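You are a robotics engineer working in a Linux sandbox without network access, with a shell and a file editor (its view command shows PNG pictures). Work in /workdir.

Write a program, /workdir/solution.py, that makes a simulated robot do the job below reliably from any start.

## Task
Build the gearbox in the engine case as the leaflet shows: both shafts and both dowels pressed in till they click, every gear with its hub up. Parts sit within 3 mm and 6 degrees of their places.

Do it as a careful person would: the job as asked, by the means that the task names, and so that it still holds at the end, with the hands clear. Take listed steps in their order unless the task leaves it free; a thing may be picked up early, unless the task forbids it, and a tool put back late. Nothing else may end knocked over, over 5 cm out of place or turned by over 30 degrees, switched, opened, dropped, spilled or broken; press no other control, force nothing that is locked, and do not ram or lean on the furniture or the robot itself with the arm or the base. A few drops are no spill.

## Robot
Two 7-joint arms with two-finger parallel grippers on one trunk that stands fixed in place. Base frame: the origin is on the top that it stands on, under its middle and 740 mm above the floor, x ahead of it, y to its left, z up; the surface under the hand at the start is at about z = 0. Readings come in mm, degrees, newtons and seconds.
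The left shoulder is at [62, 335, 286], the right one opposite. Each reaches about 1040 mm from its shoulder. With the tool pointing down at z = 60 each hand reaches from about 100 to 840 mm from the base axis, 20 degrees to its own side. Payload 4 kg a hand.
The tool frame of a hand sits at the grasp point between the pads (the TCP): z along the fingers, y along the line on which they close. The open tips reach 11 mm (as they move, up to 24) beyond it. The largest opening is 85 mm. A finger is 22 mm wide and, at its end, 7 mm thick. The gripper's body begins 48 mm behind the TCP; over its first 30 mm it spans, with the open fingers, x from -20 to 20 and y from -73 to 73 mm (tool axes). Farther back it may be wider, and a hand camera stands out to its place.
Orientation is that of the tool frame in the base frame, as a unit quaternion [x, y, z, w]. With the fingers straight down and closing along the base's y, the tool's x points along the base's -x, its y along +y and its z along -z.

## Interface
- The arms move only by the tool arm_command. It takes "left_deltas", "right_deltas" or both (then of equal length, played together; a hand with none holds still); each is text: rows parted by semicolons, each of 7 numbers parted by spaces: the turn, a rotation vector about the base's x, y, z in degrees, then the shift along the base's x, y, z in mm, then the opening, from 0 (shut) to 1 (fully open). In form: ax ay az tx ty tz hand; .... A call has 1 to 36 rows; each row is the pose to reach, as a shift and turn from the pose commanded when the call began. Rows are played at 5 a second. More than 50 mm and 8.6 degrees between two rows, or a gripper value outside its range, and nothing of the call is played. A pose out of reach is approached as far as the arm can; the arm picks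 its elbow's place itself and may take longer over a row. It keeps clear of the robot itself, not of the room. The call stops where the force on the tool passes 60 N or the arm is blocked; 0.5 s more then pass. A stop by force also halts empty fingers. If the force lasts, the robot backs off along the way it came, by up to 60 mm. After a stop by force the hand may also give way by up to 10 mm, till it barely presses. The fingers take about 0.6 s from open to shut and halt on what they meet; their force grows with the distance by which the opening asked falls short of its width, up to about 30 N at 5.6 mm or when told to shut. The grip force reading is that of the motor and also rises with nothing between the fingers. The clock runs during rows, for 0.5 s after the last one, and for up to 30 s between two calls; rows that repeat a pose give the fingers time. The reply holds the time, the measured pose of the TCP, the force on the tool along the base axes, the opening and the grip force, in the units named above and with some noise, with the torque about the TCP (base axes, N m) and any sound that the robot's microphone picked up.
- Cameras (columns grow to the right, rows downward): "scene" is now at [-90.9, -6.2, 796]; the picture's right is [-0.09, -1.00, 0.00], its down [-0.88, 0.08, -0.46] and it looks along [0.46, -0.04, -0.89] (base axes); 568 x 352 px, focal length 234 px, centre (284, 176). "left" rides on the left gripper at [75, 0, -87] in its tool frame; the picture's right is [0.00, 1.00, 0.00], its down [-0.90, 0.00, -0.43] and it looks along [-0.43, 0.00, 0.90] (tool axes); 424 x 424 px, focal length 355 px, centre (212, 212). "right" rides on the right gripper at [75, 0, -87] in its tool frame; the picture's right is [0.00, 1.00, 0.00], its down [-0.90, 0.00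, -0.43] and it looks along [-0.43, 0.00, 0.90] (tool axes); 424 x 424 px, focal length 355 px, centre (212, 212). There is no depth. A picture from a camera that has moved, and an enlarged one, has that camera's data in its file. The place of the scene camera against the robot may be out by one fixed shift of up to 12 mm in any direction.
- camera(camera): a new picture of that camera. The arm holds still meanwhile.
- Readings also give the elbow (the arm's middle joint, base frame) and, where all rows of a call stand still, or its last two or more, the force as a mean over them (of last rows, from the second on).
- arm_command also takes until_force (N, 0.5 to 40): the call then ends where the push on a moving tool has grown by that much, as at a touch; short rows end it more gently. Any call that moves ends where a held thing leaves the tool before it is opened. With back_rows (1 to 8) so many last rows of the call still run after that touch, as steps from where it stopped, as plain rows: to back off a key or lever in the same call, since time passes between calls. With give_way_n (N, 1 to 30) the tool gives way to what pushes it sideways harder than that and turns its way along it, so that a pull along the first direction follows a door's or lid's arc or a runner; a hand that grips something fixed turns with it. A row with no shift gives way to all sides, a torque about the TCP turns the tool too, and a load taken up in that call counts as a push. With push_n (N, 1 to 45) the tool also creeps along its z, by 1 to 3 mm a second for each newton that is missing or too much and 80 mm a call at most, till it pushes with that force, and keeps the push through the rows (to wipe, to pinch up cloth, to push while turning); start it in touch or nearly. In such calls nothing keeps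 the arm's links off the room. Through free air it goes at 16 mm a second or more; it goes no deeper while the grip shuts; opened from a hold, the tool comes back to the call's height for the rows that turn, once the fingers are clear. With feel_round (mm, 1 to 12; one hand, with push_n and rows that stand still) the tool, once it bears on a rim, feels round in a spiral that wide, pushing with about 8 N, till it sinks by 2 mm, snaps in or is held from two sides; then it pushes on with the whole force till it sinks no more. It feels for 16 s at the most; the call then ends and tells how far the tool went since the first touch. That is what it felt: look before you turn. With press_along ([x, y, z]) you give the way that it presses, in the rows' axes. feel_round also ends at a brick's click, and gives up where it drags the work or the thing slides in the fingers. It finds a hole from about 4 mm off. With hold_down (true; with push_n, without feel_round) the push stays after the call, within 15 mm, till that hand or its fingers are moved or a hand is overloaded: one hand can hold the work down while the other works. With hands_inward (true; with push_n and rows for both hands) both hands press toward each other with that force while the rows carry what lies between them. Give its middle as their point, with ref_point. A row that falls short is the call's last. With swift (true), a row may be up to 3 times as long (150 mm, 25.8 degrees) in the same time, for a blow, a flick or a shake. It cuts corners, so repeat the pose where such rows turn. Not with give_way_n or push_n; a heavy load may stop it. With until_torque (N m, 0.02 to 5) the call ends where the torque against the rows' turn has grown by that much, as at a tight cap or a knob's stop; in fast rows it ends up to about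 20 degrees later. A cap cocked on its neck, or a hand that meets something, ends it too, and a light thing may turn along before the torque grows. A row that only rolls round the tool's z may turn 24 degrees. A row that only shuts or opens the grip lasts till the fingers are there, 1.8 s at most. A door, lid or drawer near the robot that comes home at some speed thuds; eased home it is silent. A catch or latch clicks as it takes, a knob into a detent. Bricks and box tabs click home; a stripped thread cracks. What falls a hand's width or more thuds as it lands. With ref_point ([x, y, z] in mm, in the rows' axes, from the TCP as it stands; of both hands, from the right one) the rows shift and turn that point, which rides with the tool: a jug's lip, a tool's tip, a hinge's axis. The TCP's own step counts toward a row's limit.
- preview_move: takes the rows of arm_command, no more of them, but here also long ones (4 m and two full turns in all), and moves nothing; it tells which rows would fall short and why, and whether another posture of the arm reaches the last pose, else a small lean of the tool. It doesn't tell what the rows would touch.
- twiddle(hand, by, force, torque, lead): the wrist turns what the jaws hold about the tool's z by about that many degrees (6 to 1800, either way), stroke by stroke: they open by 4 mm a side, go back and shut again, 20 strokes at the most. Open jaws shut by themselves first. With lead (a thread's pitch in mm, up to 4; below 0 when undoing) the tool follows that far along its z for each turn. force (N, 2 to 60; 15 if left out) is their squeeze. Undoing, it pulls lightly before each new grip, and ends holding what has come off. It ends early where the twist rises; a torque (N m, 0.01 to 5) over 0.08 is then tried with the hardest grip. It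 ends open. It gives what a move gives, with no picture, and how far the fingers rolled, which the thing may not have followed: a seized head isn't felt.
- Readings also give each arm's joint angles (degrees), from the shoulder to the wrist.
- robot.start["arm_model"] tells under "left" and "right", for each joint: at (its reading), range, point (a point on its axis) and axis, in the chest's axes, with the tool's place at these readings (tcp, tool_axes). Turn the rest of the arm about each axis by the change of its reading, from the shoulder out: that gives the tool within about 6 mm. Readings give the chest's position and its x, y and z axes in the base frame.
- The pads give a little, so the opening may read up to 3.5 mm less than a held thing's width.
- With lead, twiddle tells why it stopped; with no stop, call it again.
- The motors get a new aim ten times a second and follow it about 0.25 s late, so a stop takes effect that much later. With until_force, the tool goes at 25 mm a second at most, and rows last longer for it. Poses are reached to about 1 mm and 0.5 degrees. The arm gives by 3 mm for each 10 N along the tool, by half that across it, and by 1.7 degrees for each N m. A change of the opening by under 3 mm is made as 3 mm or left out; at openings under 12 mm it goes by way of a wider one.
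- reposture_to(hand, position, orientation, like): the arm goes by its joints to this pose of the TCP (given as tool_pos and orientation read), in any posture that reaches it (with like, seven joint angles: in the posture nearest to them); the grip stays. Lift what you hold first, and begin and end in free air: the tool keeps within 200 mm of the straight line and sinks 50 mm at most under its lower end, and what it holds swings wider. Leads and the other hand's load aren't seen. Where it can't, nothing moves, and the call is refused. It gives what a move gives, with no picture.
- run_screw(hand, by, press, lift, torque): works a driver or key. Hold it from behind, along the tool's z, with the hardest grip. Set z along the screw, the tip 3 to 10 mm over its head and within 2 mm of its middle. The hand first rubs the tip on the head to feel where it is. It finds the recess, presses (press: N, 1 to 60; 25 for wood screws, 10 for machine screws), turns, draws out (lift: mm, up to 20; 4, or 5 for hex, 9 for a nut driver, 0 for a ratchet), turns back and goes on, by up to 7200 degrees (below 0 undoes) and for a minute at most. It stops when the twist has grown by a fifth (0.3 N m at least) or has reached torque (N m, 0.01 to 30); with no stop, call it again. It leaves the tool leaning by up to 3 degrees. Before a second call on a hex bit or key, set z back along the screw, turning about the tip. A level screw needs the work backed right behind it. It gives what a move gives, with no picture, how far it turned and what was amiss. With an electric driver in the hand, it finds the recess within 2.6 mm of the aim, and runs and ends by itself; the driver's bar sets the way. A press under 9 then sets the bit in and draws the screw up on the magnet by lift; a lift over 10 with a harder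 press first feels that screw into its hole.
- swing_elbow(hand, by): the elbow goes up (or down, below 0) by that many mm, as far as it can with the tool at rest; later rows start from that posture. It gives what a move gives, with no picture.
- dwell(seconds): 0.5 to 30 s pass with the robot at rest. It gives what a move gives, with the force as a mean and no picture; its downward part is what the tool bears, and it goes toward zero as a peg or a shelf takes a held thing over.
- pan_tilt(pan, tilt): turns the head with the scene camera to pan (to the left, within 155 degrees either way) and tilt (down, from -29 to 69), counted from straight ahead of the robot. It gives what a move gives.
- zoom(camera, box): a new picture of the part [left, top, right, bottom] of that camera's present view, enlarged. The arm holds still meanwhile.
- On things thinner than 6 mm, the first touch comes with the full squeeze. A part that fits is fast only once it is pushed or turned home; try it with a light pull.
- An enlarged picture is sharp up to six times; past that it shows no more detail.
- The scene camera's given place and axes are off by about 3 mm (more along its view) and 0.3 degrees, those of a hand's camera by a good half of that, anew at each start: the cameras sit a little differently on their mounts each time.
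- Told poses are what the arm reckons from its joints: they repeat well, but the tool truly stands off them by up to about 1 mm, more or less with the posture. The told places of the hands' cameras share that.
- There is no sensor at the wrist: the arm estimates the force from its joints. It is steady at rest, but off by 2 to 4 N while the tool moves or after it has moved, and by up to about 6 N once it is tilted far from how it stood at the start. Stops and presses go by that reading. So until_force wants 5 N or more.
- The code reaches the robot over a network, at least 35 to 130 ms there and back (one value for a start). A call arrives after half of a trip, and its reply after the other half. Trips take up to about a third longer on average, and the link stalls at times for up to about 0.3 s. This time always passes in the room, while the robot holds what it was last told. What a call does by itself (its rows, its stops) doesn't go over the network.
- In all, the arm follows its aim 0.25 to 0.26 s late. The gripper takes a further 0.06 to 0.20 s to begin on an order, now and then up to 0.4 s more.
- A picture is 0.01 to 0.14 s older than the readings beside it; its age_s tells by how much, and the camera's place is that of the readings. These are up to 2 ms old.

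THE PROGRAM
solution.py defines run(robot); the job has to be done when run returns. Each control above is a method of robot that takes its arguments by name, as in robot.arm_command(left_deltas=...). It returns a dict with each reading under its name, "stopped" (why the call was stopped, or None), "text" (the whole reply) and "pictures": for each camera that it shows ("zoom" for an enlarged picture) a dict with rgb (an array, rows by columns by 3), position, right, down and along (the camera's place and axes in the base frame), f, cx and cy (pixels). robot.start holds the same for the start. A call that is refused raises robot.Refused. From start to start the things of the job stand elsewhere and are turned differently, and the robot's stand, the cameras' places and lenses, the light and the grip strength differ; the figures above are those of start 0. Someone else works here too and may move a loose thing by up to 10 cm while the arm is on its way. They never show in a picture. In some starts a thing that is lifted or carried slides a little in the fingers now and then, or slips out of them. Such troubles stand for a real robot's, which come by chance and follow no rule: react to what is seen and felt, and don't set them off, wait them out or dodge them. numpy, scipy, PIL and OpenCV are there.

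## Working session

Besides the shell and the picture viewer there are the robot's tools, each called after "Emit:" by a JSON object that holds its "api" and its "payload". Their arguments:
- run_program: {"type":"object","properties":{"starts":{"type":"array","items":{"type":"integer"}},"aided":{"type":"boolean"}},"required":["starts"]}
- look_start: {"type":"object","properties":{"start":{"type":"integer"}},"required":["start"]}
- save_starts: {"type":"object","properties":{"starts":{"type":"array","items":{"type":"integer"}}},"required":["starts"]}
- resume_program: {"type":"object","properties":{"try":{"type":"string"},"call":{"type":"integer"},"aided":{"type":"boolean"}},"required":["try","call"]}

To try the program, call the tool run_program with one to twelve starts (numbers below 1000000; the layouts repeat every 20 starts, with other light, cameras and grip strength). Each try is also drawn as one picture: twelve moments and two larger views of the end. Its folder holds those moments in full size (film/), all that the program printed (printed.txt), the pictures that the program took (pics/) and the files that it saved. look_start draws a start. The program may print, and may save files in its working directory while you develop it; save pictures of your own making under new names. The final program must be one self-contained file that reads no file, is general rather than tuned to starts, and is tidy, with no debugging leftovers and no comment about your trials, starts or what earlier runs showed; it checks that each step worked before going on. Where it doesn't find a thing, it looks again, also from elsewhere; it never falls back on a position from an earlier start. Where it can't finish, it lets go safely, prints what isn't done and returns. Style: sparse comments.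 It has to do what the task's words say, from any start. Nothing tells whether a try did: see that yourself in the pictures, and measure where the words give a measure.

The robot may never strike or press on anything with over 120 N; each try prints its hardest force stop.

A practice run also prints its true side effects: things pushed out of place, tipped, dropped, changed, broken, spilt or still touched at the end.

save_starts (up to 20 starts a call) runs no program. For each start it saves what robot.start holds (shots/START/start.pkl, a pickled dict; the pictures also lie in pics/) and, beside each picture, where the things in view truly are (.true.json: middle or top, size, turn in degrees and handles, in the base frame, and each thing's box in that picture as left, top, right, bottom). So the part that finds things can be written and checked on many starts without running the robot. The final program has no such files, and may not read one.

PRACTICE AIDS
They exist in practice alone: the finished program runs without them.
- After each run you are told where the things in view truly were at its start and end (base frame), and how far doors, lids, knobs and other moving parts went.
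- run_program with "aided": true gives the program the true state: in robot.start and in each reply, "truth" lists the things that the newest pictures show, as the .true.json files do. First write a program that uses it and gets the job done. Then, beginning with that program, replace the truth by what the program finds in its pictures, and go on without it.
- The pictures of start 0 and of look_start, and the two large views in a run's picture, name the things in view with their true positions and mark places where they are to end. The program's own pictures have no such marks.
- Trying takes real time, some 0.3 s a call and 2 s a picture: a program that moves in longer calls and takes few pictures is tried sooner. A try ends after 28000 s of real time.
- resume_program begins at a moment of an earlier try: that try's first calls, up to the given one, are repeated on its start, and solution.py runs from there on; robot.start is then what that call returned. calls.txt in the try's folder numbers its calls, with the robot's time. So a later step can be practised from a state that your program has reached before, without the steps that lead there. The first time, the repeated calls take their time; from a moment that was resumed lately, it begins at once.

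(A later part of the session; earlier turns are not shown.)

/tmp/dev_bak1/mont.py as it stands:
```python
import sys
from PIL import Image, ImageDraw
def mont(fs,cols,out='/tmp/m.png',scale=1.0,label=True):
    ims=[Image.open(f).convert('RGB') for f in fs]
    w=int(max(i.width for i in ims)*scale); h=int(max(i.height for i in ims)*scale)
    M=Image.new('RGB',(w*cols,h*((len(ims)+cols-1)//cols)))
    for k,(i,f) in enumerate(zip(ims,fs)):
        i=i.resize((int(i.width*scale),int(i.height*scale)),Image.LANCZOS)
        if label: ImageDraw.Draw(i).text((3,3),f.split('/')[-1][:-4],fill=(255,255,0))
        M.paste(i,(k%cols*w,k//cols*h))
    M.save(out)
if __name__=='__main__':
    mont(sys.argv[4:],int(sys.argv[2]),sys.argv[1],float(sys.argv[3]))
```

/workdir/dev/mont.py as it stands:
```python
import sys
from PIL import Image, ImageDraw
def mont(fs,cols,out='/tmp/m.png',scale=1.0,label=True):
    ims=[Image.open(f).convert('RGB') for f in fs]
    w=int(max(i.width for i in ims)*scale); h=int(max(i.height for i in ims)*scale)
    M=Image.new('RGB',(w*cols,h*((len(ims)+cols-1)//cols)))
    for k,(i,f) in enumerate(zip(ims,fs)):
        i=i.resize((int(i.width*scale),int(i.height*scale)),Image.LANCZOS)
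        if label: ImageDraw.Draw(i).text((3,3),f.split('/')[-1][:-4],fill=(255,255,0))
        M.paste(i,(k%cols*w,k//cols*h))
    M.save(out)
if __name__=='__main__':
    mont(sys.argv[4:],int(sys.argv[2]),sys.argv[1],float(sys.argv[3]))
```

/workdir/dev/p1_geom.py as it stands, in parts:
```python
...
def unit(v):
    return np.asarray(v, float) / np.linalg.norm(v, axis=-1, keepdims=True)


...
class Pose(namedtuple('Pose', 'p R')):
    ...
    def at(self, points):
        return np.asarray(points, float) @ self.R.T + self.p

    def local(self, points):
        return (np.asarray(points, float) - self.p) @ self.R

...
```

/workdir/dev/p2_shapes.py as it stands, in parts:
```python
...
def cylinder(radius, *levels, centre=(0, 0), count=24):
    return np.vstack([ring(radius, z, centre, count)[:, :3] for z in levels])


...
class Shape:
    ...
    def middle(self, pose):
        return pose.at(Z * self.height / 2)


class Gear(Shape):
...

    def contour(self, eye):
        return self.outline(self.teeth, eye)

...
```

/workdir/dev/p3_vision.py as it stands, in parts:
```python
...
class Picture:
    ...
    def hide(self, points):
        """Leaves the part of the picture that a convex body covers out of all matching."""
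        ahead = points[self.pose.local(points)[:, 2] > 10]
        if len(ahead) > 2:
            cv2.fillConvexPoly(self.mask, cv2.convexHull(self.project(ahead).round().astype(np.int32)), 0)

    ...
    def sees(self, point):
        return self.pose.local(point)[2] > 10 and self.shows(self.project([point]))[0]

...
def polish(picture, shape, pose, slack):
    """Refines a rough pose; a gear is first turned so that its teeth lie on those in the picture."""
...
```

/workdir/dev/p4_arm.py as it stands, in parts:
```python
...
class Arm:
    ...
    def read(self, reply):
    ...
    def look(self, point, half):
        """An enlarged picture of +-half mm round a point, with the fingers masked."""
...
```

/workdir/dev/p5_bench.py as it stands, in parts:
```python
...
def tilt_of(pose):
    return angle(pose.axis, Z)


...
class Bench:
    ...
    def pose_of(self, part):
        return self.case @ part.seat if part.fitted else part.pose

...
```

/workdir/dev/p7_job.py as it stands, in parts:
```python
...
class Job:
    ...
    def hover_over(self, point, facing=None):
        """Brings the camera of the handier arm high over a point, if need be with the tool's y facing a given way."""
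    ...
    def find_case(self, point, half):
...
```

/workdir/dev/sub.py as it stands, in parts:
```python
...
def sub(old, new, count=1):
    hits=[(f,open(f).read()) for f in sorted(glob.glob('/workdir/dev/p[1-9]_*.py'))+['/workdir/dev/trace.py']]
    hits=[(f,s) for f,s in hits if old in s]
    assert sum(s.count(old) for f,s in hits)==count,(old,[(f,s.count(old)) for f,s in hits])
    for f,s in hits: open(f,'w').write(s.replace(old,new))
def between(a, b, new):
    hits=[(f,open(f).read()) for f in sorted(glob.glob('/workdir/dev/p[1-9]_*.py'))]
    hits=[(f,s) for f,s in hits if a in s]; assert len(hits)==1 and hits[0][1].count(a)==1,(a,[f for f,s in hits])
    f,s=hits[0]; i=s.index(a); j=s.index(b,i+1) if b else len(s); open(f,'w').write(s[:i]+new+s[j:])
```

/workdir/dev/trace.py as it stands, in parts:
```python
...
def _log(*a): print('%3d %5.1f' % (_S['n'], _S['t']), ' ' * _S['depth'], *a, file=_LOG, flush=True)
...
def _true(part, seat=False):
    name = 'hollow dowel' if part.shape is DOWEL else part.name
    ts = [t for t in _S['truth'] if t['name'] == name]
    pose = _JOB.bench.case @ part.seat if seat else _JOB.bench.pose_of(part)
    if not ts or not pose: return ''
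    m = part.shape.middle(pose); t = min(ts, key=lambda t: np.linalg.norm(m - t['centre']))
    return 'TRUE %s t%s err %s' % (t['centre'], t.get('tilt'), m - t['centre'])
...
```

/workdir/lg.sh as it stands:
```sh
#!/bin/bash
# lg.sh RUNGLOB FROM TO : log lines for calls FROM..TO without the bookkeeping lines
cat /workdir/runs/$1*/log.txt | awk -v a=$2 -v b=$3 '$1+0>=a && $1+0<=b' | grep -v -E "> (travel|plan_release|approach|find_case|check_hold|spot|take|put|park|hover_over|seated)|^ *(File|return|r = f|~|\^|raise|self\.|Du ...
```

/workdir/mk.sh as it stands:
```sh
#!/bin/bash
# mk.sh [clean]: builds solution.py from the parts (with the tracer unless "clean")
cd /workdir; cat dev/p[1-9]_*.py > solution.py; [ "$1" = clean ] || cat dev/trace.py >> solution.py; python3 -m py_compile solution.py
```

```bash
cd /workdir && cat dev/p7_job.py
```

```text
# ---------------------------------------------------------------- the job

def near(a, b, mm, degrees):
    return np.linalg.norm(a.p - b.p) < mm and np.degrees(Rotation.from_matrix(a.R @ b.R.T).magnitude()) < degrees


class Job:
    def __init__(self, robot):
        self.robot = robot
        self.arms = [Arm(robot, side) for side in ('left', 'right')]
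        self.arm = self.arms[1]
        self.bench = Bench()
        self.scene_error = np.zeros(3)
        self.trouble = None

    def space(self):
        return Space(self.bench, self.arm, [self.arm.load])

    def travel(self, goal):
        arm, space = self.arm, self.space()
        if not space.straight(goal):
            above, postures = space.route(goal)
            if not near(above, arm.aim, 1, 1):
                arm.move(above)
            for a, b in zip(postures, postures[1:]):
                for q in np.linspace(a, b, int(np.abs(b - a).max() / 70) + 2)[1:]:
                    arm.settle(q)
        arm.move(goal)

    def park(self):
        if not near(self.arm.aim, self.arm.rest, 5, 5):
            self.travel(self.arm.rest)

    def use(self, arm):
        if arm is not self.arm:
            self.park()
            self.arm = arm

    # Looking

    def mosaic(self):
        """The bench as the head sees it, put together from six enlarged pictures."""
        self.robot.pan_tilt(pan=0, tilt=62)
        whole, f = Picture.of(self.robot.start['pictures']['scene']), 1200
        tile = np.array(whole.rgb.shape[1::-1])
        size = tile * whole.f / f
        shots = [[self.robot.zoom(camera='scene', box=np.r_[corner, corner + size].tolist())['pictures']['zoom']
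                  for corner in whole.centre + .5 + size * [(-1.5, row), (-.5, row), (.5, row)]] for row in (-1, 0)]
        rgb = np.vstack([np.hstack([shot['rgb'] for shot in row]) for row in shots])
        return Picture.of(dict(shots[0][0], rgb=rgb, f=f, cx=1.5 * tile[0], cy=tile[1]), self.scene_error)

    def survey(self):
        """Finds the case and all loose parts anew."""
        bench, first = self.bench, self.bench.board is None
        if not first:
            self.park()
        picture = self.mosaic()
        if first:
            board = bench.find_board(picture)
            if board.score < .3:
                raise Trouble('the parts board is not in view')
            sight = picture.pose.p - board.pose.p
            self.scene_error = -sight * board.pose.p[2] / sight[2]
            picture.pose, bench.board = (pose.shifted(self.scene_error) for pose in (picture.pose, board.pose))
        bench.case, bench.leaflet = bench.find_case(picture).pose, bench.find_leaflet(picture).pose
        bench.scan(picture, bench.board.p, (460, 240), [part for part in bench.loose() if part is not self.arm.load])
        if first:
            case, middle = bench.case, bench.case.at([-20, 0, DECK])
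            self.hover_over(middle)
            self.find_case(middle, 140)
            error, bench.case = (bench.case.p - case.p) * [1, 1, 0], case
            self.scene_error += error
            bench.shift(error)

    def hover_over(self, point, facing=None):
        """Brings the camera of the handier arm high over a point, if need be with the tool's y facing a given way."""
        options = []
        for arm in self.arms if facing is None and not self.arm.load else [self.arm]:
            space = Space(self.bench, arm, [arm.load])
            for azimuth, height in product(range(0, 360, 15), (230, 190)):
                pose = Pose(np.r_[point[:2], height] - 15 * heading(azimuth), tool_axes(azimuth))
                q = space.posture(pose)
                if q is not None and space.roomy(pose, 12):
                    way = np.abs(q - arm.joints).max() / 80 if facing is None else angle(pose.R[:, 1], facing) / 5
                    options.append((strain(q) + way - height / 40 + (arm is not self.arm), arm, pose))
        if not options:
            raise Trouble('a place is out of reach')
        _, arm, pose = min(options, key=lambda option: option[0])
        self.use(arm)
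        self.travel(pose)

    def search(self):
        """Goes over the bench with the hand cameras for the parts that the head did not find."""
        bench = self.bench
        grid = [bench.board.at([x, y * way, 16]) for x, way in zip((-360, -180, 0, 180, 360), (1, -1, 1, -1, 1))
                for y in (-150, 0, 150)]
        for place in bench.suspects[:3] + grid:
            missing = [part for part in bench.loose() if not part.pose]
            if not missing:
                return
            try:
                self.hover_over(place)
            except Trouble:
                continue
            bench.scan(self.arm.look(place, 125), place, (125, 125), missing)

    def find_case(self, point, half):
        bench = self.bench
        picture = self.arm.look(point, half)
        for body in bench.bodies():
            picture.hide(body)
        fit = refine(picture, CASE, bench.case, [3, 3, 1, .1, .1, 1], (2, 1, .5))
        if fit.score < .6:
            elsewhere = bench.find_case(self.arm.look(point, 300)).pose
            fit = max(fit, refine(picture, CASE, elsewhere, [3, 3, 1, .1, .1, 1], (2, 1, .5)), key=score_of)
        if fit.score < .4:
            raise Trouble('the case is not where it was')
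        bench.case = fit.pose

    def spot(self, part):
        """Finds a loose part anew from close by."""
        bench, shape = self.bench, part.shape
        middle = shape.middle(part.pose)
        picture = self.arm.look(middle, max(shape.radius, shape.height / 3) + 25)
        fit = find(picture, shape, middle, 14, [4, 4, 2, 5, 5, 5])
        if fit.score > .55 and looks_right(picture, shape, fit.pose):
            part.pose = bench.settled(picture, shape, fit.pose)
            return True
        bench.mistakes.append((shape, middle))
        part.pose = None
        if bench.scan(self.arm.look(middle, 200), middle, (130, 130), [part]):
            raise Trouble(f'the {part.name} is not where it was')
        return False

    def check_hold(self):
        """Sees how the part lies in the hand now."""
        arm = self.arm
        shape = arm.load.shape
        picture = arm.look(shape.middle(arm.load.pose), max(shape.radius, shape.height / 2) + 12)
        picture.pose = arm.pose.inverse() @ picture.pose
        picture.mask[:] = 1
        slack = [.05, .2, 2, .05, .05, 5] if arm.load.pressed_in else [1.5, .3, 2, .3, 2, 5]
        fit = polish(picture, shape, arm.hold, slack)
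        if fit.score < .55:
            pivot, down = Pose(Z * (tip_depth(arm.width) - 5), np.eye(3)), -arm.pose.R[2] * [1, 0, 1]
            guesses = [Pose(pivot.p + slide * down, turn(Y, tilt)) @ pivot.inverse() @ arm.hold
                       for slide, tilt in product(range(-3, 13, 3), range(-24, 25, 6))]
            other = max((refine(picture, shape, guess, [2, .3, 2, .5, 4, 3], (1.5, .8)) for guess in guesses),
                        key=score_of)
            other = polish(picture, shape, other.pose, [2, .3, 2, .5, 4, 3])
            fit = other if other.score > fit.score + .1 else fit
        if fit.score > .4:
            arm.hold = fit.pose
            arm.load.pose = arm.pose @ arm.hold

    def seated(self, part):
        """Whether a picture shows the part at its seat."""
        seat = self.bench.case @ part.seat
        picture = self.arm.look(part.shape.middle(seat), max(part.shape.radius, part.shape.height / 2) + 20)
        fit = polish(picture, part.shape, seat, [.7, .7, 4, 2, 2, 5])
        return fit.score > .45 and np.linalg.norm(fit.pose.p - seat.p) < 3 and tilt_of(fit.pose) < 6

    # Taking

    def approach(self, part):
        """Hovers over the part till the arm that is to take it has had a fresh look at it."""
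        fresh, kept = False, None
        for _ in range(5):
            middle = part.shape.middle(part.pose)
            grasp = best_grasp([Space(self.bench, arm, [part]) for arm in self.arms], part, self.arm, kept)
            if not grasp and fresh:
                break
            if not grasp:
                self.hover_over(middle)
                fresh = self.spot(part)
                continue
            hover = grasp.pose.shifted(-20 * grasp.pose.axis)
            tips = hover.at(hand_points(round(grasp.opening))[0])[:, 2].min()
            hover = hover.shifted(Z * max(part.pose.at(part.shape.hull)[:, 2].max() + 35 - tips, 20))
            if fresh and grasp.arm is self.arm:
                self.arm.opening = min(grasp.opening, OPENING)
                self.travel(hover)
                return grasp
            self.use(grasp.arm)
            self.arm.opening = min(grasp.opening + 20, OPENING)
            up = part.pose.axis if abs(part.pose.axis[2]) > .6 else Z
            if abs(unit(hover.at(self.arm.lens.pose.p) - middle) @ up) < .7:
                self.hover_over(middle, hover.R[:, 1])
            else:
                self.travel(hover)
            fresh, kept = self.spot(part), grasp.pose.R
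        raise Trouble(f'no way to take the {part.name}')

    def take(self, part):
        shape = part.shape
        grasp = self.approach(part)
        arm, hover, planned = self.arm, self.arm.aim, part.pose
        arm.move(grasp.pose.shifted(-20 * grasp.pose.axis), 15)
        picture = arm.look(shape.middle(planned), max(shape.radius, shape.height / 3) + 12)
        fit = polish(picture, shape, planned, [2, 2, .1, .1, .1, 3])
        if fit.score < .35:
            raise Trouble(f'the {part.name} has been moved')
        part.pose = fit.pose
        goal = grasp.pose.shifted(shape.middle(part.pose) - shape.middle(planned))
        if not arm.feel(goal) and np.linalg.norm(arm.pose.p - goal.p) > 2.5:
            raise Trouble(f'something is in the way of the {part.name}')
        arm.grip(0)
        if abs(arm.width - grasp.width) > 3:
            raise Trouble(f'the {part.name} is not between the fingers')
        arm.load, arm.hold, arm.load_width = part, squared(shape, arm.pose.inverse() @ part.pose), arm.width
        arm.move(arm.aim.shifted(Z * min(hover.p[2] - arm.aim.p[2], 40)), 10)

    # Putting

    def plan_release(self, kept):
        arm, space = self.arm, self.space()
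        for purpose in ('fit', 'stand', 'lay'):
            spots = space.flat_spots() if purpose != 'fit' else ()
            options = releases(space, arm.load, arm.hold, arm.width, purpose, spots)
            if options:
                return purpose, min(options, key=lambda way: way.cost + 1.5 * detour(arm, way.pose, way.q, kept))
        raise Trouble(f'no way to set the {arm.load.name} down')

    def over(self, pose, height):
        """The pose raised till the lowest point of the load is at a height."""
        return pose.shifted(Z * (height - pose.at(self.arm.carried())[:, 2].min()))

    def put(self, part):
        arm, bench, fresh = self.arm, self.bench, False
        for _ in range(6):
            purpose, release = self.plan_release(arm.aim.R if fresh else None)
            foot = release.pose.at(arm.carried())[:, 2].min()
            above = bench.case.p[2] + part.entry + (35 if part.pressed_in else 15) if purpose == 'fit' else foot + 35
            hover = self.over(release.pose, above)
            if fresh and near(hover, arm.aim, 12, 8):
                break
            seat = bench.case.at(part.seat.p * [1, 1, 0] + DECK * Z)
            slanted = angle(hover.axis, -Z) > 23
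            if purpose == 'fit' and slanted:
                self.hover_over(seat, hover.R[:, 1])
                self.find_case(seat, 130)
            self.travel(hover)
            if purpose == 'fit' and not slanted:
                self.find_case(seat, 70 if part.pressed_in else 120)
            self.check_hold()
            fresh = True
        else:
            raise Trouble(f'no steady hold on the {part.name}')
        if purpose != 'fit':
            arm.move(self.over(release.pose, foot + 8), 15)
            arm.feel(release.pose, 6, 2)
            self.let_go(release, hover)
        elif part.pressed_in:
            self.press_in(part, release, hover)
        else:
            self.slide_on(part, release, hover)

    def let_go(self, release, hover):
        self.arm.grip(release.opening)
        self.arm.move(self.arm.aim.shifted(Z * (hover.p[2] - self.arm.aim.p[2])), 20)

    def depth(self, part):
        """How far the foot of the held part is below the mouth of its seat."""
        foot, _ = footing(part.shape, self.arm.hold, 'fit')
        return part.entry - self.bench.case.local(self.arm.pose.at(foot))[2]

    def slide_on(self, part, release, hover):
        arm = self.arm
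        arm.move(hover.shifted(-8 * Z))
        arm.feel(release.pose)
        if self.depth(part) < 8:
            arm.move(hover)
            return
        self.let_go(release, hover)
        part.fitted = self.seated(part)
        if not part.fitted:
            raise Trouble(f'the {part.name} is not at its seat')

    def press_in(self, part, release, hover):
        arm, clicks = self.arm, self.arm.clicks
        full = part.entry - part.seat.p[2]
        arm.move(hover.shifted(-31 * Z), 15)
        arm.feel(release.pose.shifted(-2 * Z), 8, 1.5)
        if self.depth(part) < 3:
            arm.play([arm.aim] * 10, push_n=10, feel_round=2.5, press_along=[0, 0, -1])
        if self.depth(part) < 3:
            arm.move(hover, 10)
            return
        if arm.clicks == clicks:
            arm.feel(arm.aim.shifted(-Z * (full - self.depth(part) + 10)), 30, 1.5)
        part.fitted = arm.clicks > clicks
        arm.play([arm.aim.shifted(Z * (arm.pose.p[2] - arm.aim.p[2]))])
        self.let_go(release, hover.shifted(Z * part.shape.height / 2))
        if not part.fitted:
            self.press_home(part)

    def press_home(self, part):
        """Pushes on top of a part that stands in its seat with the shut fingers."""
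        arm, clicks = self.arm, self.arm.clicks
        top = self.bench.case.at(part.seat.at(Z * part.shape.height))
        R = swing(arm.aim.axis, -Z) @ arm.aim.R
        above = Pose(top + Z * (tip_depth(0) + 25), R)
        self.travel(above)
        arm.grip(0)
        arm.feel(above.shifted(-38 * Z), 38, 2)
        part.fitted = arm.clicks > clicks
        arm.move(above)
        if not part.fitted:
            raise Trouble(f'the {part.name} did not click')

    # The whole

    def recover(self):
        arm = self.arm
        if not arm.load or arm.load.fitted:
            arm.grip(max(arm.opening, arm.width + 10))
        self.survey()

    def install(self, part):
        for _ in range(10):
            try:
                if self.trouble:
                    self.recover()
                self.trouble = None
                if not all(loose.pose for loose in self.bench.loose()):
                    self.search()
                if not part.pose:
                    raise Trouble(f'the {part.name} cannot be found')
                if not self.arm.load:
                    self.take(part)
                self.put(part)
            except Trouble as trouble:
                self.trouble = trouble
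            if part.fitted:
                return
        raise self.trouble or Trouble(f'the {part.name} does not go on')

    def build(self):
        for arm in self.arms:
            arm.wake()
        self.survey()
        for part in self.bench.parts:
            self.install(part)
        self.park()


def run(robot):
    job = Job(robot)
    try:
        job.build()
    except (Trouble, robot.Refused) as trouble:
        print(f'Stopped: {trouble}. Not fitted:', ', '.join(part.name for part in job.bench.loose()) or 'nothing')
```

```bash
cd /workdir && cat dev/trace.py dev/sub.py dev/vt.py; ./lg.sh 017 60 122
```

```text
# ======================= development tracer =======================
import pickle, time, traceback, os
from PIL import Image
np.set_printoptions(suppress=True, precision=1, linewidth=220)
_LOG = open('log.txt', 'w'); _S = dict(n=0, depth=0, t=0, pic=0, truth=[], troubles=[])
def _log(*a): print('%3d %5.1f' % (_S['n'], _S['t']), ' ' * _S['depth'], *a, file=_LOG, flush=True)
class _Robot:
    def __init__(s, r): s.r = r; s.start = r.start; s.Refused = r.Refused
    def __getattr__(s, name):
        f = getattr(s.r, name)
        def call(**k):
            try: r = f(**k)
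            except Exception as e: _log('REFUSED', name, str(e)[:300]); raise
            _S['n'] += 1; _S['t'] = r.get('time_s', _S['t'])
            if r.get('truth') and r.get('pictures'): _S['truth'] = r['truth']
            side = k.get('hand') or ('left' if 'left_deltas' in k else 'right' if 'right_deltas' in k else None)
            extra = [l[:200] for l in r['text'].split('\n') if not l.startswith(('left', 'right', 'chest', 'head pan', 'time_s', 'stops so far', 'picture', 'truth', 'zoom'))]
            extra = [l.replace('the force on the tool changed by as much as was asked', 'FORCE').split('; the commanded')[0] for l in extra]
            if side:
                opts = {a: b for a, b in k.items() if a not in ('left_deltas', 'right_deltas', 'hand', 'position', 'orientation', 'like')}
                R = Rotation.from_quat(r[side + '_orientation']).as_matrix()
                _log('.', name[:3], side[0], opts or '', np.array(r[side + '_tool_pos']), 'az%.0f t%.1f' % (bearing(R[:, 1]) + 90, angle(R[:, 2], -Z)), 'F', np.array(r[side + '_ft_force']), 'w', r[side + '_width'], extra or '')
            return r
        return call
def _overlay(pic, shape, pose, tag):
    im = (255 * (pic.rgb / 255) ** .7).astype(np.uint8); im[pic.mask < .5, 2] = 140
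    _, px, _ = pic.trace(shape.contour(pose.local(pic.pose.p)), pose)
    for u in px:
        if np.abs(u).max() < 1e4: cv2.circle(im, tuple(u.round().astype(int).tolist()), 0 + (im.shape[1] > 600), (255, 0, 0), -1)
    Image.fromarray(im).save('o%03d_%s.jpg' % (_S['n'], tag), quality=88)
def _true(part, seat=False):
    name = 'hollow dowel' if part.shape is DOWEL else part.name
    ts = [t for t in _S['truth'] if t['name'] == name]
    pose = _JOB.bench.case @ part.seat if seat else _JOB.bench.pose_of(part)
    if not ts or not pose: return ''
    m = part.shape.middle(pose); t = min(ts, key=lambda t: np.linalg.norm(m - t['centre']))
    return 'TRUE %s t%s err %s' % (t['centre'], t.get('tilt'), m - t['centre'])
_PICS = []
def _wrapfit(name):
    f = globals()[name]
    def g(picture, shape, *a, **k):
        outer = not _S['pic']; _S['pic'] += 1
        try: fit = f(picture, shape, *a, **k)
        finally: _S['pic'] -= 1
        if outer and _S.get('in') not in ('survey', 'search', None) and not (name == 'refine' and _S['in'] == 'check_hold'):
            m = shape.middle(fit.pose); d = m - (shape.middle(a[0]) if isinstance(a[0], Pose) else a[0])
            _log('~', name, '%.2f' % fit.score, m, 'moved', d, 'tilt %.1f' % tilt_of(fit.pose))
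            _overlay(picture, shape, fit.pose, _S['in'])
            _PICS.append(dict(n=_S['n'], where=_S['in'], fn=name, rgb=cv2.imencode('.png', picture.rgb.astype(np.uint8))[1], mask=np.packbits(picture.mask > .5), pose=tuple(picture.pose), f=picture.f, centre=picture.centre,
                              shape=[i for i, s in enumerate(SHAPES) if s is shape][0], start=tuple(a[0]), fit=(fit.score, tuple(fit.pose)), truth=_S['truth'], tool=tuple(_JOB.arm.pose), side=_JOB.arm.side))
        return fit
    globals()[name] = g
SHAPES = [CASE, MAIN_SHAFT, COUNTERSHAFT, *SILVER, *BLACK, BUSH, DOWEL, BOARD, LEAFLET, PADS]
for _n in ('find', 'polish', 'refine'): _wrapfit(_n)
def _wrap(name):
    f = getattr(Job, name)
    def g(self, *a, **k):
        part = a[0] if a and isinstance(a[0], Part) else None
        _log('>', name, part.name if part else ''); _S['depth'] += 1; old = _S.get('in'); _S['in'] = name
        try:
            r = f(self, *a, **k)
            part = part or (self.arm.load if name == 'check_hold' else None)
            if name == 'survey':
                for p in self.bench.loose(): _log('  ', p.name, p.pose and (p.shape.middle(p.pose), round(tilt_of(p.pose))))
                _log('   case', self.bench.case.p, 'scene', self.scene_error, 'lens', [a.lens.pose.p for a in self.arms])
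            if name in ('spot', 'check_hold', 'seated'): _log('=', r, _true(part, name == 'seated'))
            if name == 'approach': _log('= grasp %.1f' % r.cost, r.arm.side, r.pose.p, 'w %.0f open %.0f' % (r.width, r.opening))
            if name == 'plan_release': _log('=', r[0], '%.1f' % r[1].cost, r[1].pose.p, 'open %.0f' % r[1].opening)
            return r
        except Trouble as e:
            if not getattr(e, 'seen', 0): e.seen = 1; _log('TROUBLE', e); _S['troubles'].append('%d:%s' % (_S['n'], str(e)[:70]))
            if len(_S['troubles']) > MAX_TROUBLES: raise SystemError('too many troubles')
            raise
        finally: _S['depth'] -= 1; _S['in'] = old
    setattr(Job, name, g)
MAX_TROUBLES = 2
for _n, _f in list(vars(Job).items()):
    if callable(_f) and _n not in ('__init__', 'space', 'over', 'depth', 'use', 'build', 'mosaic', 'let_go'): _wrap(_n)
_mosaic = Job.mosaic
def _m(self):
    p = _mosaic(self); pickle.dump(dict(rgb=p.rgb.astype(np.uint8), pose=tuple(p.pose), f=p.f, centre=p.centre), open('mosaic%03d.pkl' % _S['n'], 'wb')); return p
Job.mosaic = _m
_init = Job.__init__
def _i(self, robot):
    global _JOB
    _JOB = self; _init(self, robot)
Job.__init__ = _i
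_run = run
def run(robot):
    t0 = time.time()
    try: _run(_Robot(robot))
    except Exception: _log(traceback.format_exc()); print(traceback.format_exc()[-150:])
    pickle.dump(_PICS, open('fits.pkl', 'wb'))
    print('fitted %d, %d calls, sim %.0f s, real %.0f s' % (sum(p.fitted for p in _JOB.bench.parts), _S['n'], _S['t'], time.time() - t0), _S['troubles'])
import glob
def sub(old, new, count=1):
    hits=[(f,open(f).read()) for f in sorted(glob.glob('/workdir/dev/p[1-9]_*.py'))+['/workdir/dev/trace.py']]
    hits=[(f,s) for f,s in hits if old in s]
    assert sum(s.count(old) for f,s in hits)==count,(old,[(f,s.count(old)) for f,s in hits])
    for f,s in hits: open(f,'w').write(s.replace(old,new))
def between(a, b, new):
    hits=[(f,open(f).read()) for f in sorted(glob.glob('/workdir/dev/p[1-9]_*.py'))]
    hits=[(f,s) for f,s in hits if a in s]; assert len(hits)==1 and hits[0][1].count(a)==1,(a,[f for f,s in hits])
    f,s=hits[0]; i=s.index(a); j=s.index(b,i+1) if b else len(s); open(f,'w').write(s[:i]+new+s[j:])
import sys,glob,pickle,time
src=''.join(open('/workdir/dev/'+f).read() for f in sorted(__import__('os').listdir('/workdir/dev')) if f[0]=='p' and f[1].isdigit())
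exec(compile(src,'lib','exec'))
from PIL import Image
np.set_printoptions(suppress=True,precision=2,linewidth=200)
NAMES={'largest silver gear':SILVER[0],'large silver gear':SILVER[1],'small silver gear':SILVER[2],'smallest silver gear':SILVER[3],'small black gear':BLACK[0],'middle black gear':BLACK[1],'large black gear':BLACK[2],'bronze bush':BUSH,'hollow dowel':DOWEL,'black main shaft':MAIN_SHAFT,'silver countershaft':COUNTERSHAFT}
def overlay(pic,items,scale=1,gamma=.7):
    im=(255*(pic.rgb/255)**gamma).astype(np.uint8); im=cv2.resize(im,None,fx=scale,fy=scale,interpolation=cv2.INTER_CUBIC)
    for sh,pose in items:
        _,px,_=pic.trace(sh.contour(pose.local(pic.pose.p)),pose)
        for u in px:
            if np.abs(u).max()<1e4: cv2.circle(im,tuple(((u+.5)*scale-.5).round().astype(int)),1,(255,0,0),-1)
    return im
def grid(ims,cols,out='/tmp/m.png'):
    h=max(i.shape[0] for i in ims); w=max(i.shape[1] for i in ims); M=np.zeros((h*((len(ims)+cols-1)//cols),w*cols,3),np.uint8)
    for k,i in enumerate(ims): M[k//cols*h:k//cols*h+i.shape[0],k%cols*w:k%cols*w+i.shape[1]]=i
    Image.fromarray(M).save(out)
import json
def truth(start,extra=()):
    T=list(extra)
    for f in glob.glob('/workdir/shots/%d/pics/*.true.json'%(start%20)):
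        d=json.load(open(f)); T+=d if isinstance(d,list) else d.get('things',[])
    out=[]
    for t in T:
        if not any(o['name']==t['name'] and np.linalg.norm(np.subtract(o['centre'],t['centre']))<5 for o in out): out.append(t)
    return out
def surveys():
    for f in sorted(glob.glob('/workdir/runs/*_start*/survey.pkl')):
        c=pickle.load(open(f,'rb')); n=int(f.split('start')[1].split('/')[0]); yield n,Picture.of(c),truth(n,c.get('truth',()))
SHAPES = [CASE, MAIN_SHAFT, COUNTERSHAFT, *SILVER, *BLACK, BUSH, DOWEL, BOARD, LEAFLET, PADS]
class Fake:
    def __init__(s,n): s.start=pickle.load(open('/workdir/shots/%d/start.pkl'%n,'rb'))
def fits(run):
    out=[]
    for d in pickle.load(open(glob.glob('/workdir/runs/%s*/fits.pkl'%run)[0],'rb')):
        rgb=cv2.imdecode(d['rgb'],1); p=Picture(rgb,Pose(*d['pose']),d['f'],d['centre']); p.mask=np.unpackbits(d['mask'])[:rgb.shape[0]*rgb.shape[1]].reshape(rgb.shape[:2]).astype(np.float32)
        d['pic']=p; d['shape']=SHAPES[d['shape']]; d['fit']=Fit(d['fit'][0],Pose(*d['fit'][1])); d['tool']=Pose(*d['tool']); d['start']=Pose(*d['start']) if len(d['start'])==2 else np.array(d['start']); out.append(d)
    return out
 60 106.5 . rep l [186.1 292.9 229.7] az30 t0.2 F [-0.1 0.1 0.4] w 85.3 
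 61 107.5 . arm l [186.3 292.9 229.7] az30 t0.2 F [-0.1 0.1 0.4] w 85.3 
 62 107.5 ~ find 0.90 [202.5 299.9 14.4] moved [ 3.7 -0.2 -1.1] tilt 14.7
 62 107.5 = True TRUE [201.0, 300.0, 15.0] t15 err [ 1.7 -0. 0.5]
 63 111.3 . rep l [212.9 294.8 81.9] az-14 t26.0 F [ 1.6 -1.8 0.4] w 85.3 
 64 112.5 . arm l [213.4 294.8 82. ] az-14 t26.0 F [ 2. -1.7 0. ] w 75.3 
 64 112.5 = grasp 12.2 left [205.4 298.2 31. ] w 61 open 75
 65 113.9 . arm l [213.1 294.7 49.2] az-14 t26.0 F [ 2.3 -1.6 0.3] w 75.3 
 66 113.9 ~ polish 0.72 [202.7 299.6 15.4] moved [ 0. -0.4 -0.1] tilt 14.8
 67 115.6 . arm l {'uf': 8} [205.4 298.3 30.6] az-14 t26.1 F [ 1.6 -2.2 0.1] w 75.3 
 68 117.5 . arm l [205.5 298.3 30.8] az-14 t26.1 F [ 1.6 -2.1 0. ] w 59.9 
 69 119.2 . arm l [205.4 298.1 71.5] az-14 t26.0 F [ 1.8 -1.8 0.9] w 49.1 ['row 6 : the held thing left the tool']
 69 119.2 TROUBLE the largest silver gear slipped out
 69 119.2 > recover 
 70 120.6 . arm l [205.6 298. 71.5] az-14 t26.0 F [ 2. -1.8 0.6] w 59.1 
 70 120.6 > survey 
 71 123.2 . rep l [290.1 440.6 230.4] az25 t0.2 F [-0.4 -0.9 0.4] w 59.1 
 72 124.2 . arm l [290.3 440.3 230. ] az25 t0.2 F [-0.3 -1. 0.5] w 59.1 
 79 125.3 largest silver gear (array([198.9, 298.8, 15.6]), 15)
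 79 125.3 large silver gear (array([339. , 234. , 20.3]), 1)
 79 125.3 small black gear (array([ 455.3, -137.7, 20.3]), 1)
 79 125.3 small silver gear (array([439.2, 57.1, 20.1]), 0)
 79 125.3 middle black gear (array([ 274.1, -330.5, 20.1]), 0)
 79 125.3 smallest silver gear (array([231.1, 155.9, 20.4]), 1)
 79 125.3 large black gear (array([ 199.4, -289.7, 13.8]), 16)
 79 125.3 bronze bush (array([ 296. , -425.1, 5.9]), 2)
 79 125.3 first dowel (array([ 416.4, -114.4, 17.2]), 89)
 79 125.3 second dowel (array([497.3, 59.2, 5.2]), 91)
 79 125.3 case [324.2 -61.6 14. ] scene [ 3.3 0.1 -5. ] lens [array([ 74.2, -0.2, -84.6]), array([ 76.8, -1.7, -89.2])]
 80 131.5 . rep l [186. 290.9 230.5] az30 t0.3 F [-0.6 -0.5 0.3] w 59.1 
 81 132.7 . arm l [186.1 291. 229.6] az30 t0.3 F [ 0.4 0.5 -0.3] w 85.3 
 82 132.7 ~ find 0.90 [202.4 298.9 14.4] moved [ 3.5 0.2 -1.1] tilt 14.7
 82 132.7 = True TRUE [201.0, 299.0, 15.0] t15 err [1.6 0. 0.5]
 83 136.6 . rep l [213.8 294.2 81.7] az-14 t26.0 F [ 1.7 -1.8 1.5] w 85.3 
 84 137.8 . arm l [213.7 294.3 81.7] az-14 t26.0 F [ 1.7 -1.7 1.5] w 75.3 
 84 137.8 = grasp 12.2 left [205.4 297.3 31. ] w 61 open 75
 85 139.1 . arm l [213.1 294.1 48.9] az-14 t26.0 F [ 1.7 -2.4 0.8] w 75.3 
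 86 139.1 ~ polish 0.69 [203. 298.4 15.4] moved [ 0.5 -0.7 -0.1] tilt 14.8
 87 140.9 . arm l {'uf': 8} [206. 296.3 30.9] az-14 t26.0 F [ 1.3 -1.3 0.4] w 75.3 
 88 142.6 . arm l [206.1 296.5 30.8] az-14 t26.0 F [ 1.7 -1.4 0.2] w 59.7 
 89 144.2 . arm l [205.5 297. 71.1] az-14 t26.0 F [ 1.3 -1.6 -1.6] w 59.7 
 89 144.2 = fit 3.6 [326.3 -96.5 110.9] open 72
 90 145.3 . arm l [205.8 296.4 80.2] az-14 t26.0 F [ 2.5 -0.9 -1. ] w 59.7 
 91 149.3 . rep l [343.2 114.2 122.6] az31 t13.1 F [ 0.5 -1.4 -2.2] w 59.7 
 92 153.3 . rep l [ 320.9 -118. 230.1] az75 t0.2 F [-0.3 0.3 -2.3] w 59.7 
 93 154.3 . arm l [ 320.8 -117.9 229.9] az75 t0.2 F [-0.4 0.4 -2.3] w 59.7 
 94 154.3 ~ refine 0.82 [326.5 -62.1 26.7] moved [ 2.2 -0.5 -0.3] tilt 0.2
 95 157.1 . rep l [ 277.9 -119.8 186.9] az66 t26.4 F [ 1.6 -0.2 -2.3] w 59.7 
 96 159.8 . rep l [326.5 -96.7 167.6] az75 t40.1 F [ 0.5 -0.2 -4. ] w 59.7 
 97 160.8 . arm l [326.4 -96.8 167.6] az75 t40.1 F [ 0.5 -0.3 -4.1] w 59.7 
 98 160.8 ~ polish 0.57 [ 2.9 0.1 17.2] moved [-0.8 0.1 1.9] tilt 139.0
 98 160.8 = None TRUE [324.0, -104.0, 153.0] t0 err [ 0.1 -1.4 -0.4]
 98 160.8 = fit 7.5 [328.8 -94.9 108.4] open 72
 98 160.8 > slide_on largest silver gear
 99 162.0 . arm l [329.1 -95.2 159.5] az75 t41.1 F [ 1.2 -0.1 -3.2] w 59.7 
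100 165.1 . arm l {'uf': 8} [328.2 -95.3 109.4] az75 t41.2 F [-1.1 -1.7 -1.2] w 59.7 
101 166.3 . arm l [329.2 -95. 108.2] az75 t41.2 F [ 1.6 -0.3 -1.1] w 72.1 
102 167.7 . arm l [329. -94.9 167.9] az75 t41.2 F [ 0.4 -0.1 -0.9] w 72.1 
103 167.7 ~ polish 0.34 [ 326. -104. 44.3] moved [-0.5 -0.2 0.6] tilt 0.1
103 167.7 = False TRUE [325.0, -103.0, 44.0] t0 err [ 1.5 -0.8 -0.3]
103 167.7 TROUBLE the largest silver gear is not at its seat
103 167.7 > recover 
104 169.0 . arm l [328.9 -94.9 167.6] az75 t41.2 F [ 0.4 0. -1. ] w 82.9 
104 169.0 > survey 
105 173.2 . rep l [290. 439.9 230.1] az25 t0.1 F [ 1.5 -0.7 0.2] w 82.9 
106 174.2 . arm l [290. 439.9 230. ] az25 t0.0 F [ 1.5 -0.7 0.2] w 82.9 
113 175.3 largest silver gear (array([ 326. , -104.2, 94.6]), 0)
113 175.3 large silver gear (array([339. , 234. , 20.3]), 1)
113 175.3 small black gear (array([ 455.3, -137.7, 20.3]), 1)
113 175.3 small silver gear (array([439.2, 57.1, 20.1]), 0)
113 175.3 middle black gear (array([ 274.1, -330.5, 20.1]), 0)
113 175.3 smallest silver gear (array([231.1, 155.9, 20.4]), 1)
113 175.3 large black gear (array([ 199.4, -289.7, 13.8]), 16)
113 175.3 bronze bush (array([ 296. , -425.1, 5.9]), 2)
113 175.3 first dowel (array([ 416.4, -114.4, 17.2]), 89)
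113 175.3 second dowel (array([497.3, 59.2, 5.2]), 91)
113 175.3 case [324.3 -61.6 14. ] scene [ 3.3 0.1 -5. ] lens [array([ 74.2, -0.2, -84.6]), array([ 76.8, -1.7, -89.2])]
114 182.7 . rep l [433. 220. 211.9] az-48 t0.1 F [-0.3 -0.9 -0.3] w 82.9 
115 185.3 . rep l [ 325.8 -104.7 151.9] az240 t0.1 F [-0.3 0.1 -1.8] w 82.9 
116 186.3 . arm l [ 326.1 -104.2 152.1] az240 t0.3 F [-0.3 0.1 -2. ] w 82.9 
117 186.3 ~ find 0.20 [328. -89.6 104. ] moved [ 2. 14.7 9.4] tilt 150.9
118 186.3 ~ find 0.20 [248.3 -44. 12.5] moved [-1.5 0.3 -3.5] tilt 48.2
118 186.3 ~ find 0.21 [ 319. -155.9 17.1] moved [ 2.3 -0.9 1.1] tilt 42.9
118 186.3 ~ find 0.38 [377.9 -64.6 17.6] moved [-6.6 2.7 1.6] tilt 43.4
118 186.3 ~ find 0.17 [ 340.2 -159. 16.9] moved [-1.9 8.3 0.9] tilt 34.3
118 186.3 ~ find 0.17 [ 257.2 -120.5 15.9] moved [ 0.4 0.6 -0.1] tilt 51.0
118 186.3 ~ find 0.24 [260.4 -36.3 14.7] moved [ 6. -3.6 -1.3] tilt 48.5
118 186.3 ~ find 0.25 [420.7 -5.1 9.9] moved [-1.4 -2.4 -6.1] tilt 27.3
118 186.3 ~ find 0.14 [ 403.8 -159.8 13.2] moved [-6.7 6.8 -2.8] tilt 38.2
118 186.3 ~ find 0.20 [ 413.7 -117.8 12.9] moved [-6.9 12.6 -3.1] tilt 29.6
118 186.3 ~ find 0.14 [ 427.1 -145.2 9. ] moved [-17.3 13.6 -7. ] tilt 22.6
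118 186.3 ~ find 0.14 [ 326.5 -171.3 10.4] moved [-17.1 15.2 -5.6] tilt 50.8
118 186.3 ~ find 0.22 [461.4 28.8 29.1] moved [11.6 3. 13.1] tilt 29.1
118 186.3 ~ find 0.21 [233.3 -98.9 10.3] moved [ 4.2 -10. -5.7] tilt 38.0
118 186.3 TROUBLE the largest silver gear is not where it was
118 186.3 Traceback (most recent call last):
```

```bash
cd /workdir && ls runs/017_start0/ | head -60; python3 dev/mont.py /tmp/m.png 3 1 runs/017_start0/o066* runs/017_start0/o098* runs/017_start0/o103*; cat layouts.txt | head -50
```

```text
calls.txt
film
film.png
fits.pkl
log.txt
mosaic019.pkl
mosaic079.pkl
mosaic113.pkl
o023_find_case.jpg
o025_spot.jpg
o028_take.jpg
o033_find_case.jpg
o034_check_hold.jpg
o042_spot.jpg
o045_take.jpg
o050_find_case.jpg
o051_check_hold.jpg
o062_spot.jpg
o066_take.jpg
o082_spot.jpg
o086_take.jpg
o094_find_case.jpg
o098_check_hold.jpg
o103_seated.jpg
o117_spot.jpg
o118_spot.jpg
pics
printed.txt
solution.py
== 0 [362.9, 101.7, 353.2] [376.6, -263.0, 308.1] [-5.1, 62.4] [18.0, 10.5, -23.1, 87.3, 4.1, 83.0, 138.8] [122.3, -33.2, 75.8, 104.9, 32.2, 85.0, 127.8] 233.9 354.9 354.9
   black main shaft       [440, -230, 71] y -90.0 t 0
   bronze bush            [297, -425, 6] y 160.0 t 180
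   gearbox leaflet        [625, -40, 133] y -90.0 t 0
   gearbox parts board    [350, -40, 15] y -90.0 t 0
   hollow dowel           [420, -115, 17] y -4.0 t 90
   hollow dowel           [500, 59, 5] y 135.0 t 90
   large black gear       [200, -289, 14] y -86.0 t 18
   large silver gear      [341, 234, 20] y -17.0 t 0
   largest silver gear    [201, 300, 15] y 144.0 t 15
   left engine case       [321, -40, 27] y -90.0 t 0
   middle black gear      [275, -330, 20] y -90.0 t 0
   silver countershaft    [440, -290, 71] y -90.0 t 0
   small black gear       [457, -138, 20] y -168.0 t 0
   small silver gear      [441, 57, 20] y 95.0 t 0
   smallest silver gear   [233, 156, 20] y 115.0 t 0
== 1 [359.3, 111.6, 359.3] [399.4, -227.4, 300.6] [-5.7, 61.4] [17.0, 9.1, -22.5, 87.7, 3.4, 83.8, 140.3] [-37.6, 20.0, -72.2, 98.3, 19.7, 76.1, 141.5] 211.8 354.9 354.9
   black main shaft       [440, -230, 71] y -90.0 t 0
   gearbox leaflet        [618, -31, 133] y -90.0 t 0
   gearbox parts board    [350, -40, 15] y -90.0 t 0
   hollow dowel           [424, -31, 18] y -73.0 t 84
   hollow dowel           [461, -137, 17] y 101.0 t 90
   large black gear       [180, -84, 8] y 13.0 t 0
   large silver gear      [427, 305, 20] y 36.0 t 0
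   largest silver gear    [223, 175, 20] y -73.0 t 0
   left engine case       [321, -40, 27] y -90.0 t 0
   middle black gear      [185, -326, 8] y -21.0 t 0
   silver countershaft    [440, -290, 71] y -90.0 t 0
   small black gear       [384, -223, 20] y -66.0 t 0
   small silver gear      [475, 84, 20] y -78.0 t 0
   smallest silver gear   [269, 288, 20] y -101.0 t 0
== 2 [477.5, 259.1, 259.2] [352.3, -130.7, 364.0] [21.2, 68.8] [-11.5, 21.0, -29.2, 92.7, 10.8, 69.1, 160.0] [9.8, 7.1, -27.9, 89.3, 3.3, 84.5, 142.3] 264.6 354.9 354.9
   black main shaft       [440, -130, 71] y -90.0 t 0
   bronze bush            [476, -248, 18] y -88.0 t 0
   gearbox leaflet        [616, 7, 133] y -91.0 t 0
   gearbox parts board    [350, 60, 15] y -90.0 t 0
   hollow dowel           [411, 203, 17] y 169.0 t 90
   large black gear       [180, -62, 8] y -147.0 t 0
   large silver gear      [296, 426, 15] y -55.0 t 18
   largest silver gear    [237, 308, 20] y 127.0 t 0
   left engine case       [321, 60, 27] y -90.0 t 0
   middle black gear      [196, -278, 8] y -45.0 t 0
   orange shop t-shirt    [407, 633, 44] y None t None
   silver countershaft    [440, -190, 71] y -90.0 t 0
   small black gear       [475, 150, 20] y 147.0 t 0
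   small silver gear      [457, 35, 20] y 3.0 t 0
   smallest silver gear   [197, 181, 8] y 133.0 t 0
== 3 [457.1, 44.7, 234.0] [457.1, -295.0, 261.7] [4.9, 68.8] [24.6, 29.1, -17.3, 83.0, 8.9, 69.2, 137.1] [-44.1, 41.8, -86.9, 96.2, 42.2, 83.3, 132.0] 271.4 354.9 354.9
   black main shaft       [390, -230, 71] y -90.0 t 0
   bronze bush            [271, -373, 18] y 36.0 t 0
```

View /tmp/m.png

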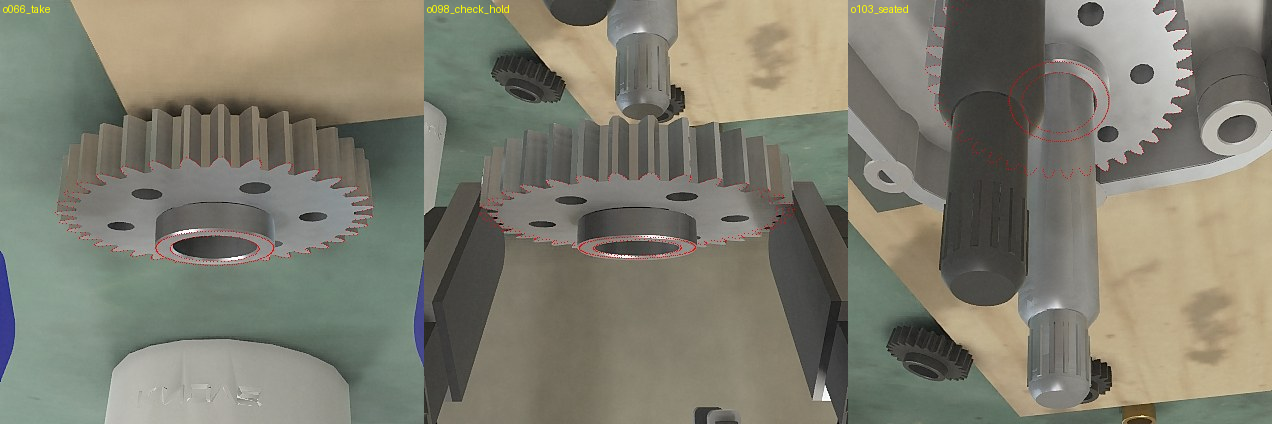

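```bash
cd /workdir && cat > /tmp/e.py <<'EOF'
exec(open('/workdir/dev/sub.py').read())
between('    def seated(self, part):', '    # Taking', '''    def seen_seated(self, part):
        bench, shape = self.bench, part.shape
        seat = bench.case @ part.seat
        picture = self.arm.look(shape.middle(seat), max(shape.radius, shape.height / 2) + 20)
        for shaft in [other for other in bench.parts if other.fitted and isinstance(other.shape, Shaft)]:
            pose = bench.pose_of(shaft)
            picture.hide(pose.at(shaft.shape.above(seat.p[2] + shape.height - pose.p[2])))
        fit = polish(picture, shape, seat, [.7, .7, 4, 2, 2, 5])
        return fit.score > .45 and np.linalg.norm(fit.pose.p - seat.p) < 3 and tilt_of(fit.pose) < 6

    def seated(self, part):
        """Whether the part shows at its seat, from where the hand is or else from above."""
        if self.arm.lens.sees(self.arm.pose.local(self.bench.case.at(part.seat.p))) and self.seen_seated(part):
            return True
        seat = self.bench.case.at(part.seat.p)
        self.hover_over(seat, self.bench.case.R[:, 0] * self.arm.sign)
        self.find_case(seat, 130)
        return self.seen_seated(part)

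''')
sub('''    def contour(self, eye):
        toward = unit(eye * [1, 1, 0] + 1e-6)''','''    def above(self, level):
        return np.vstack([cylinder(6.5, level, self.height), cylinder(8.7, level, max(level, self.step))])

    def contour(self, eye):
        toward = unit(eye * [1, 1, 0] + 1e-6)''')
sub('MAX_TROUBLES = 2','MAX_TROUBLES = 5')
sub("if name in ('spot', 'check_hold', 'seated'): _log('=', r, _true(part, name == 'seated'))","if name in ('spot', 'check_hold', 'seen_seated'): _log('=', r, _true(part, name == 'seen_seated'))")
EOF
python3 /tmp/e.py && sed -i 's/hover_over|seated/hover_over|seated|seen_seated/' lg.sh && ./mk.sh
```

```text
(no output)
```

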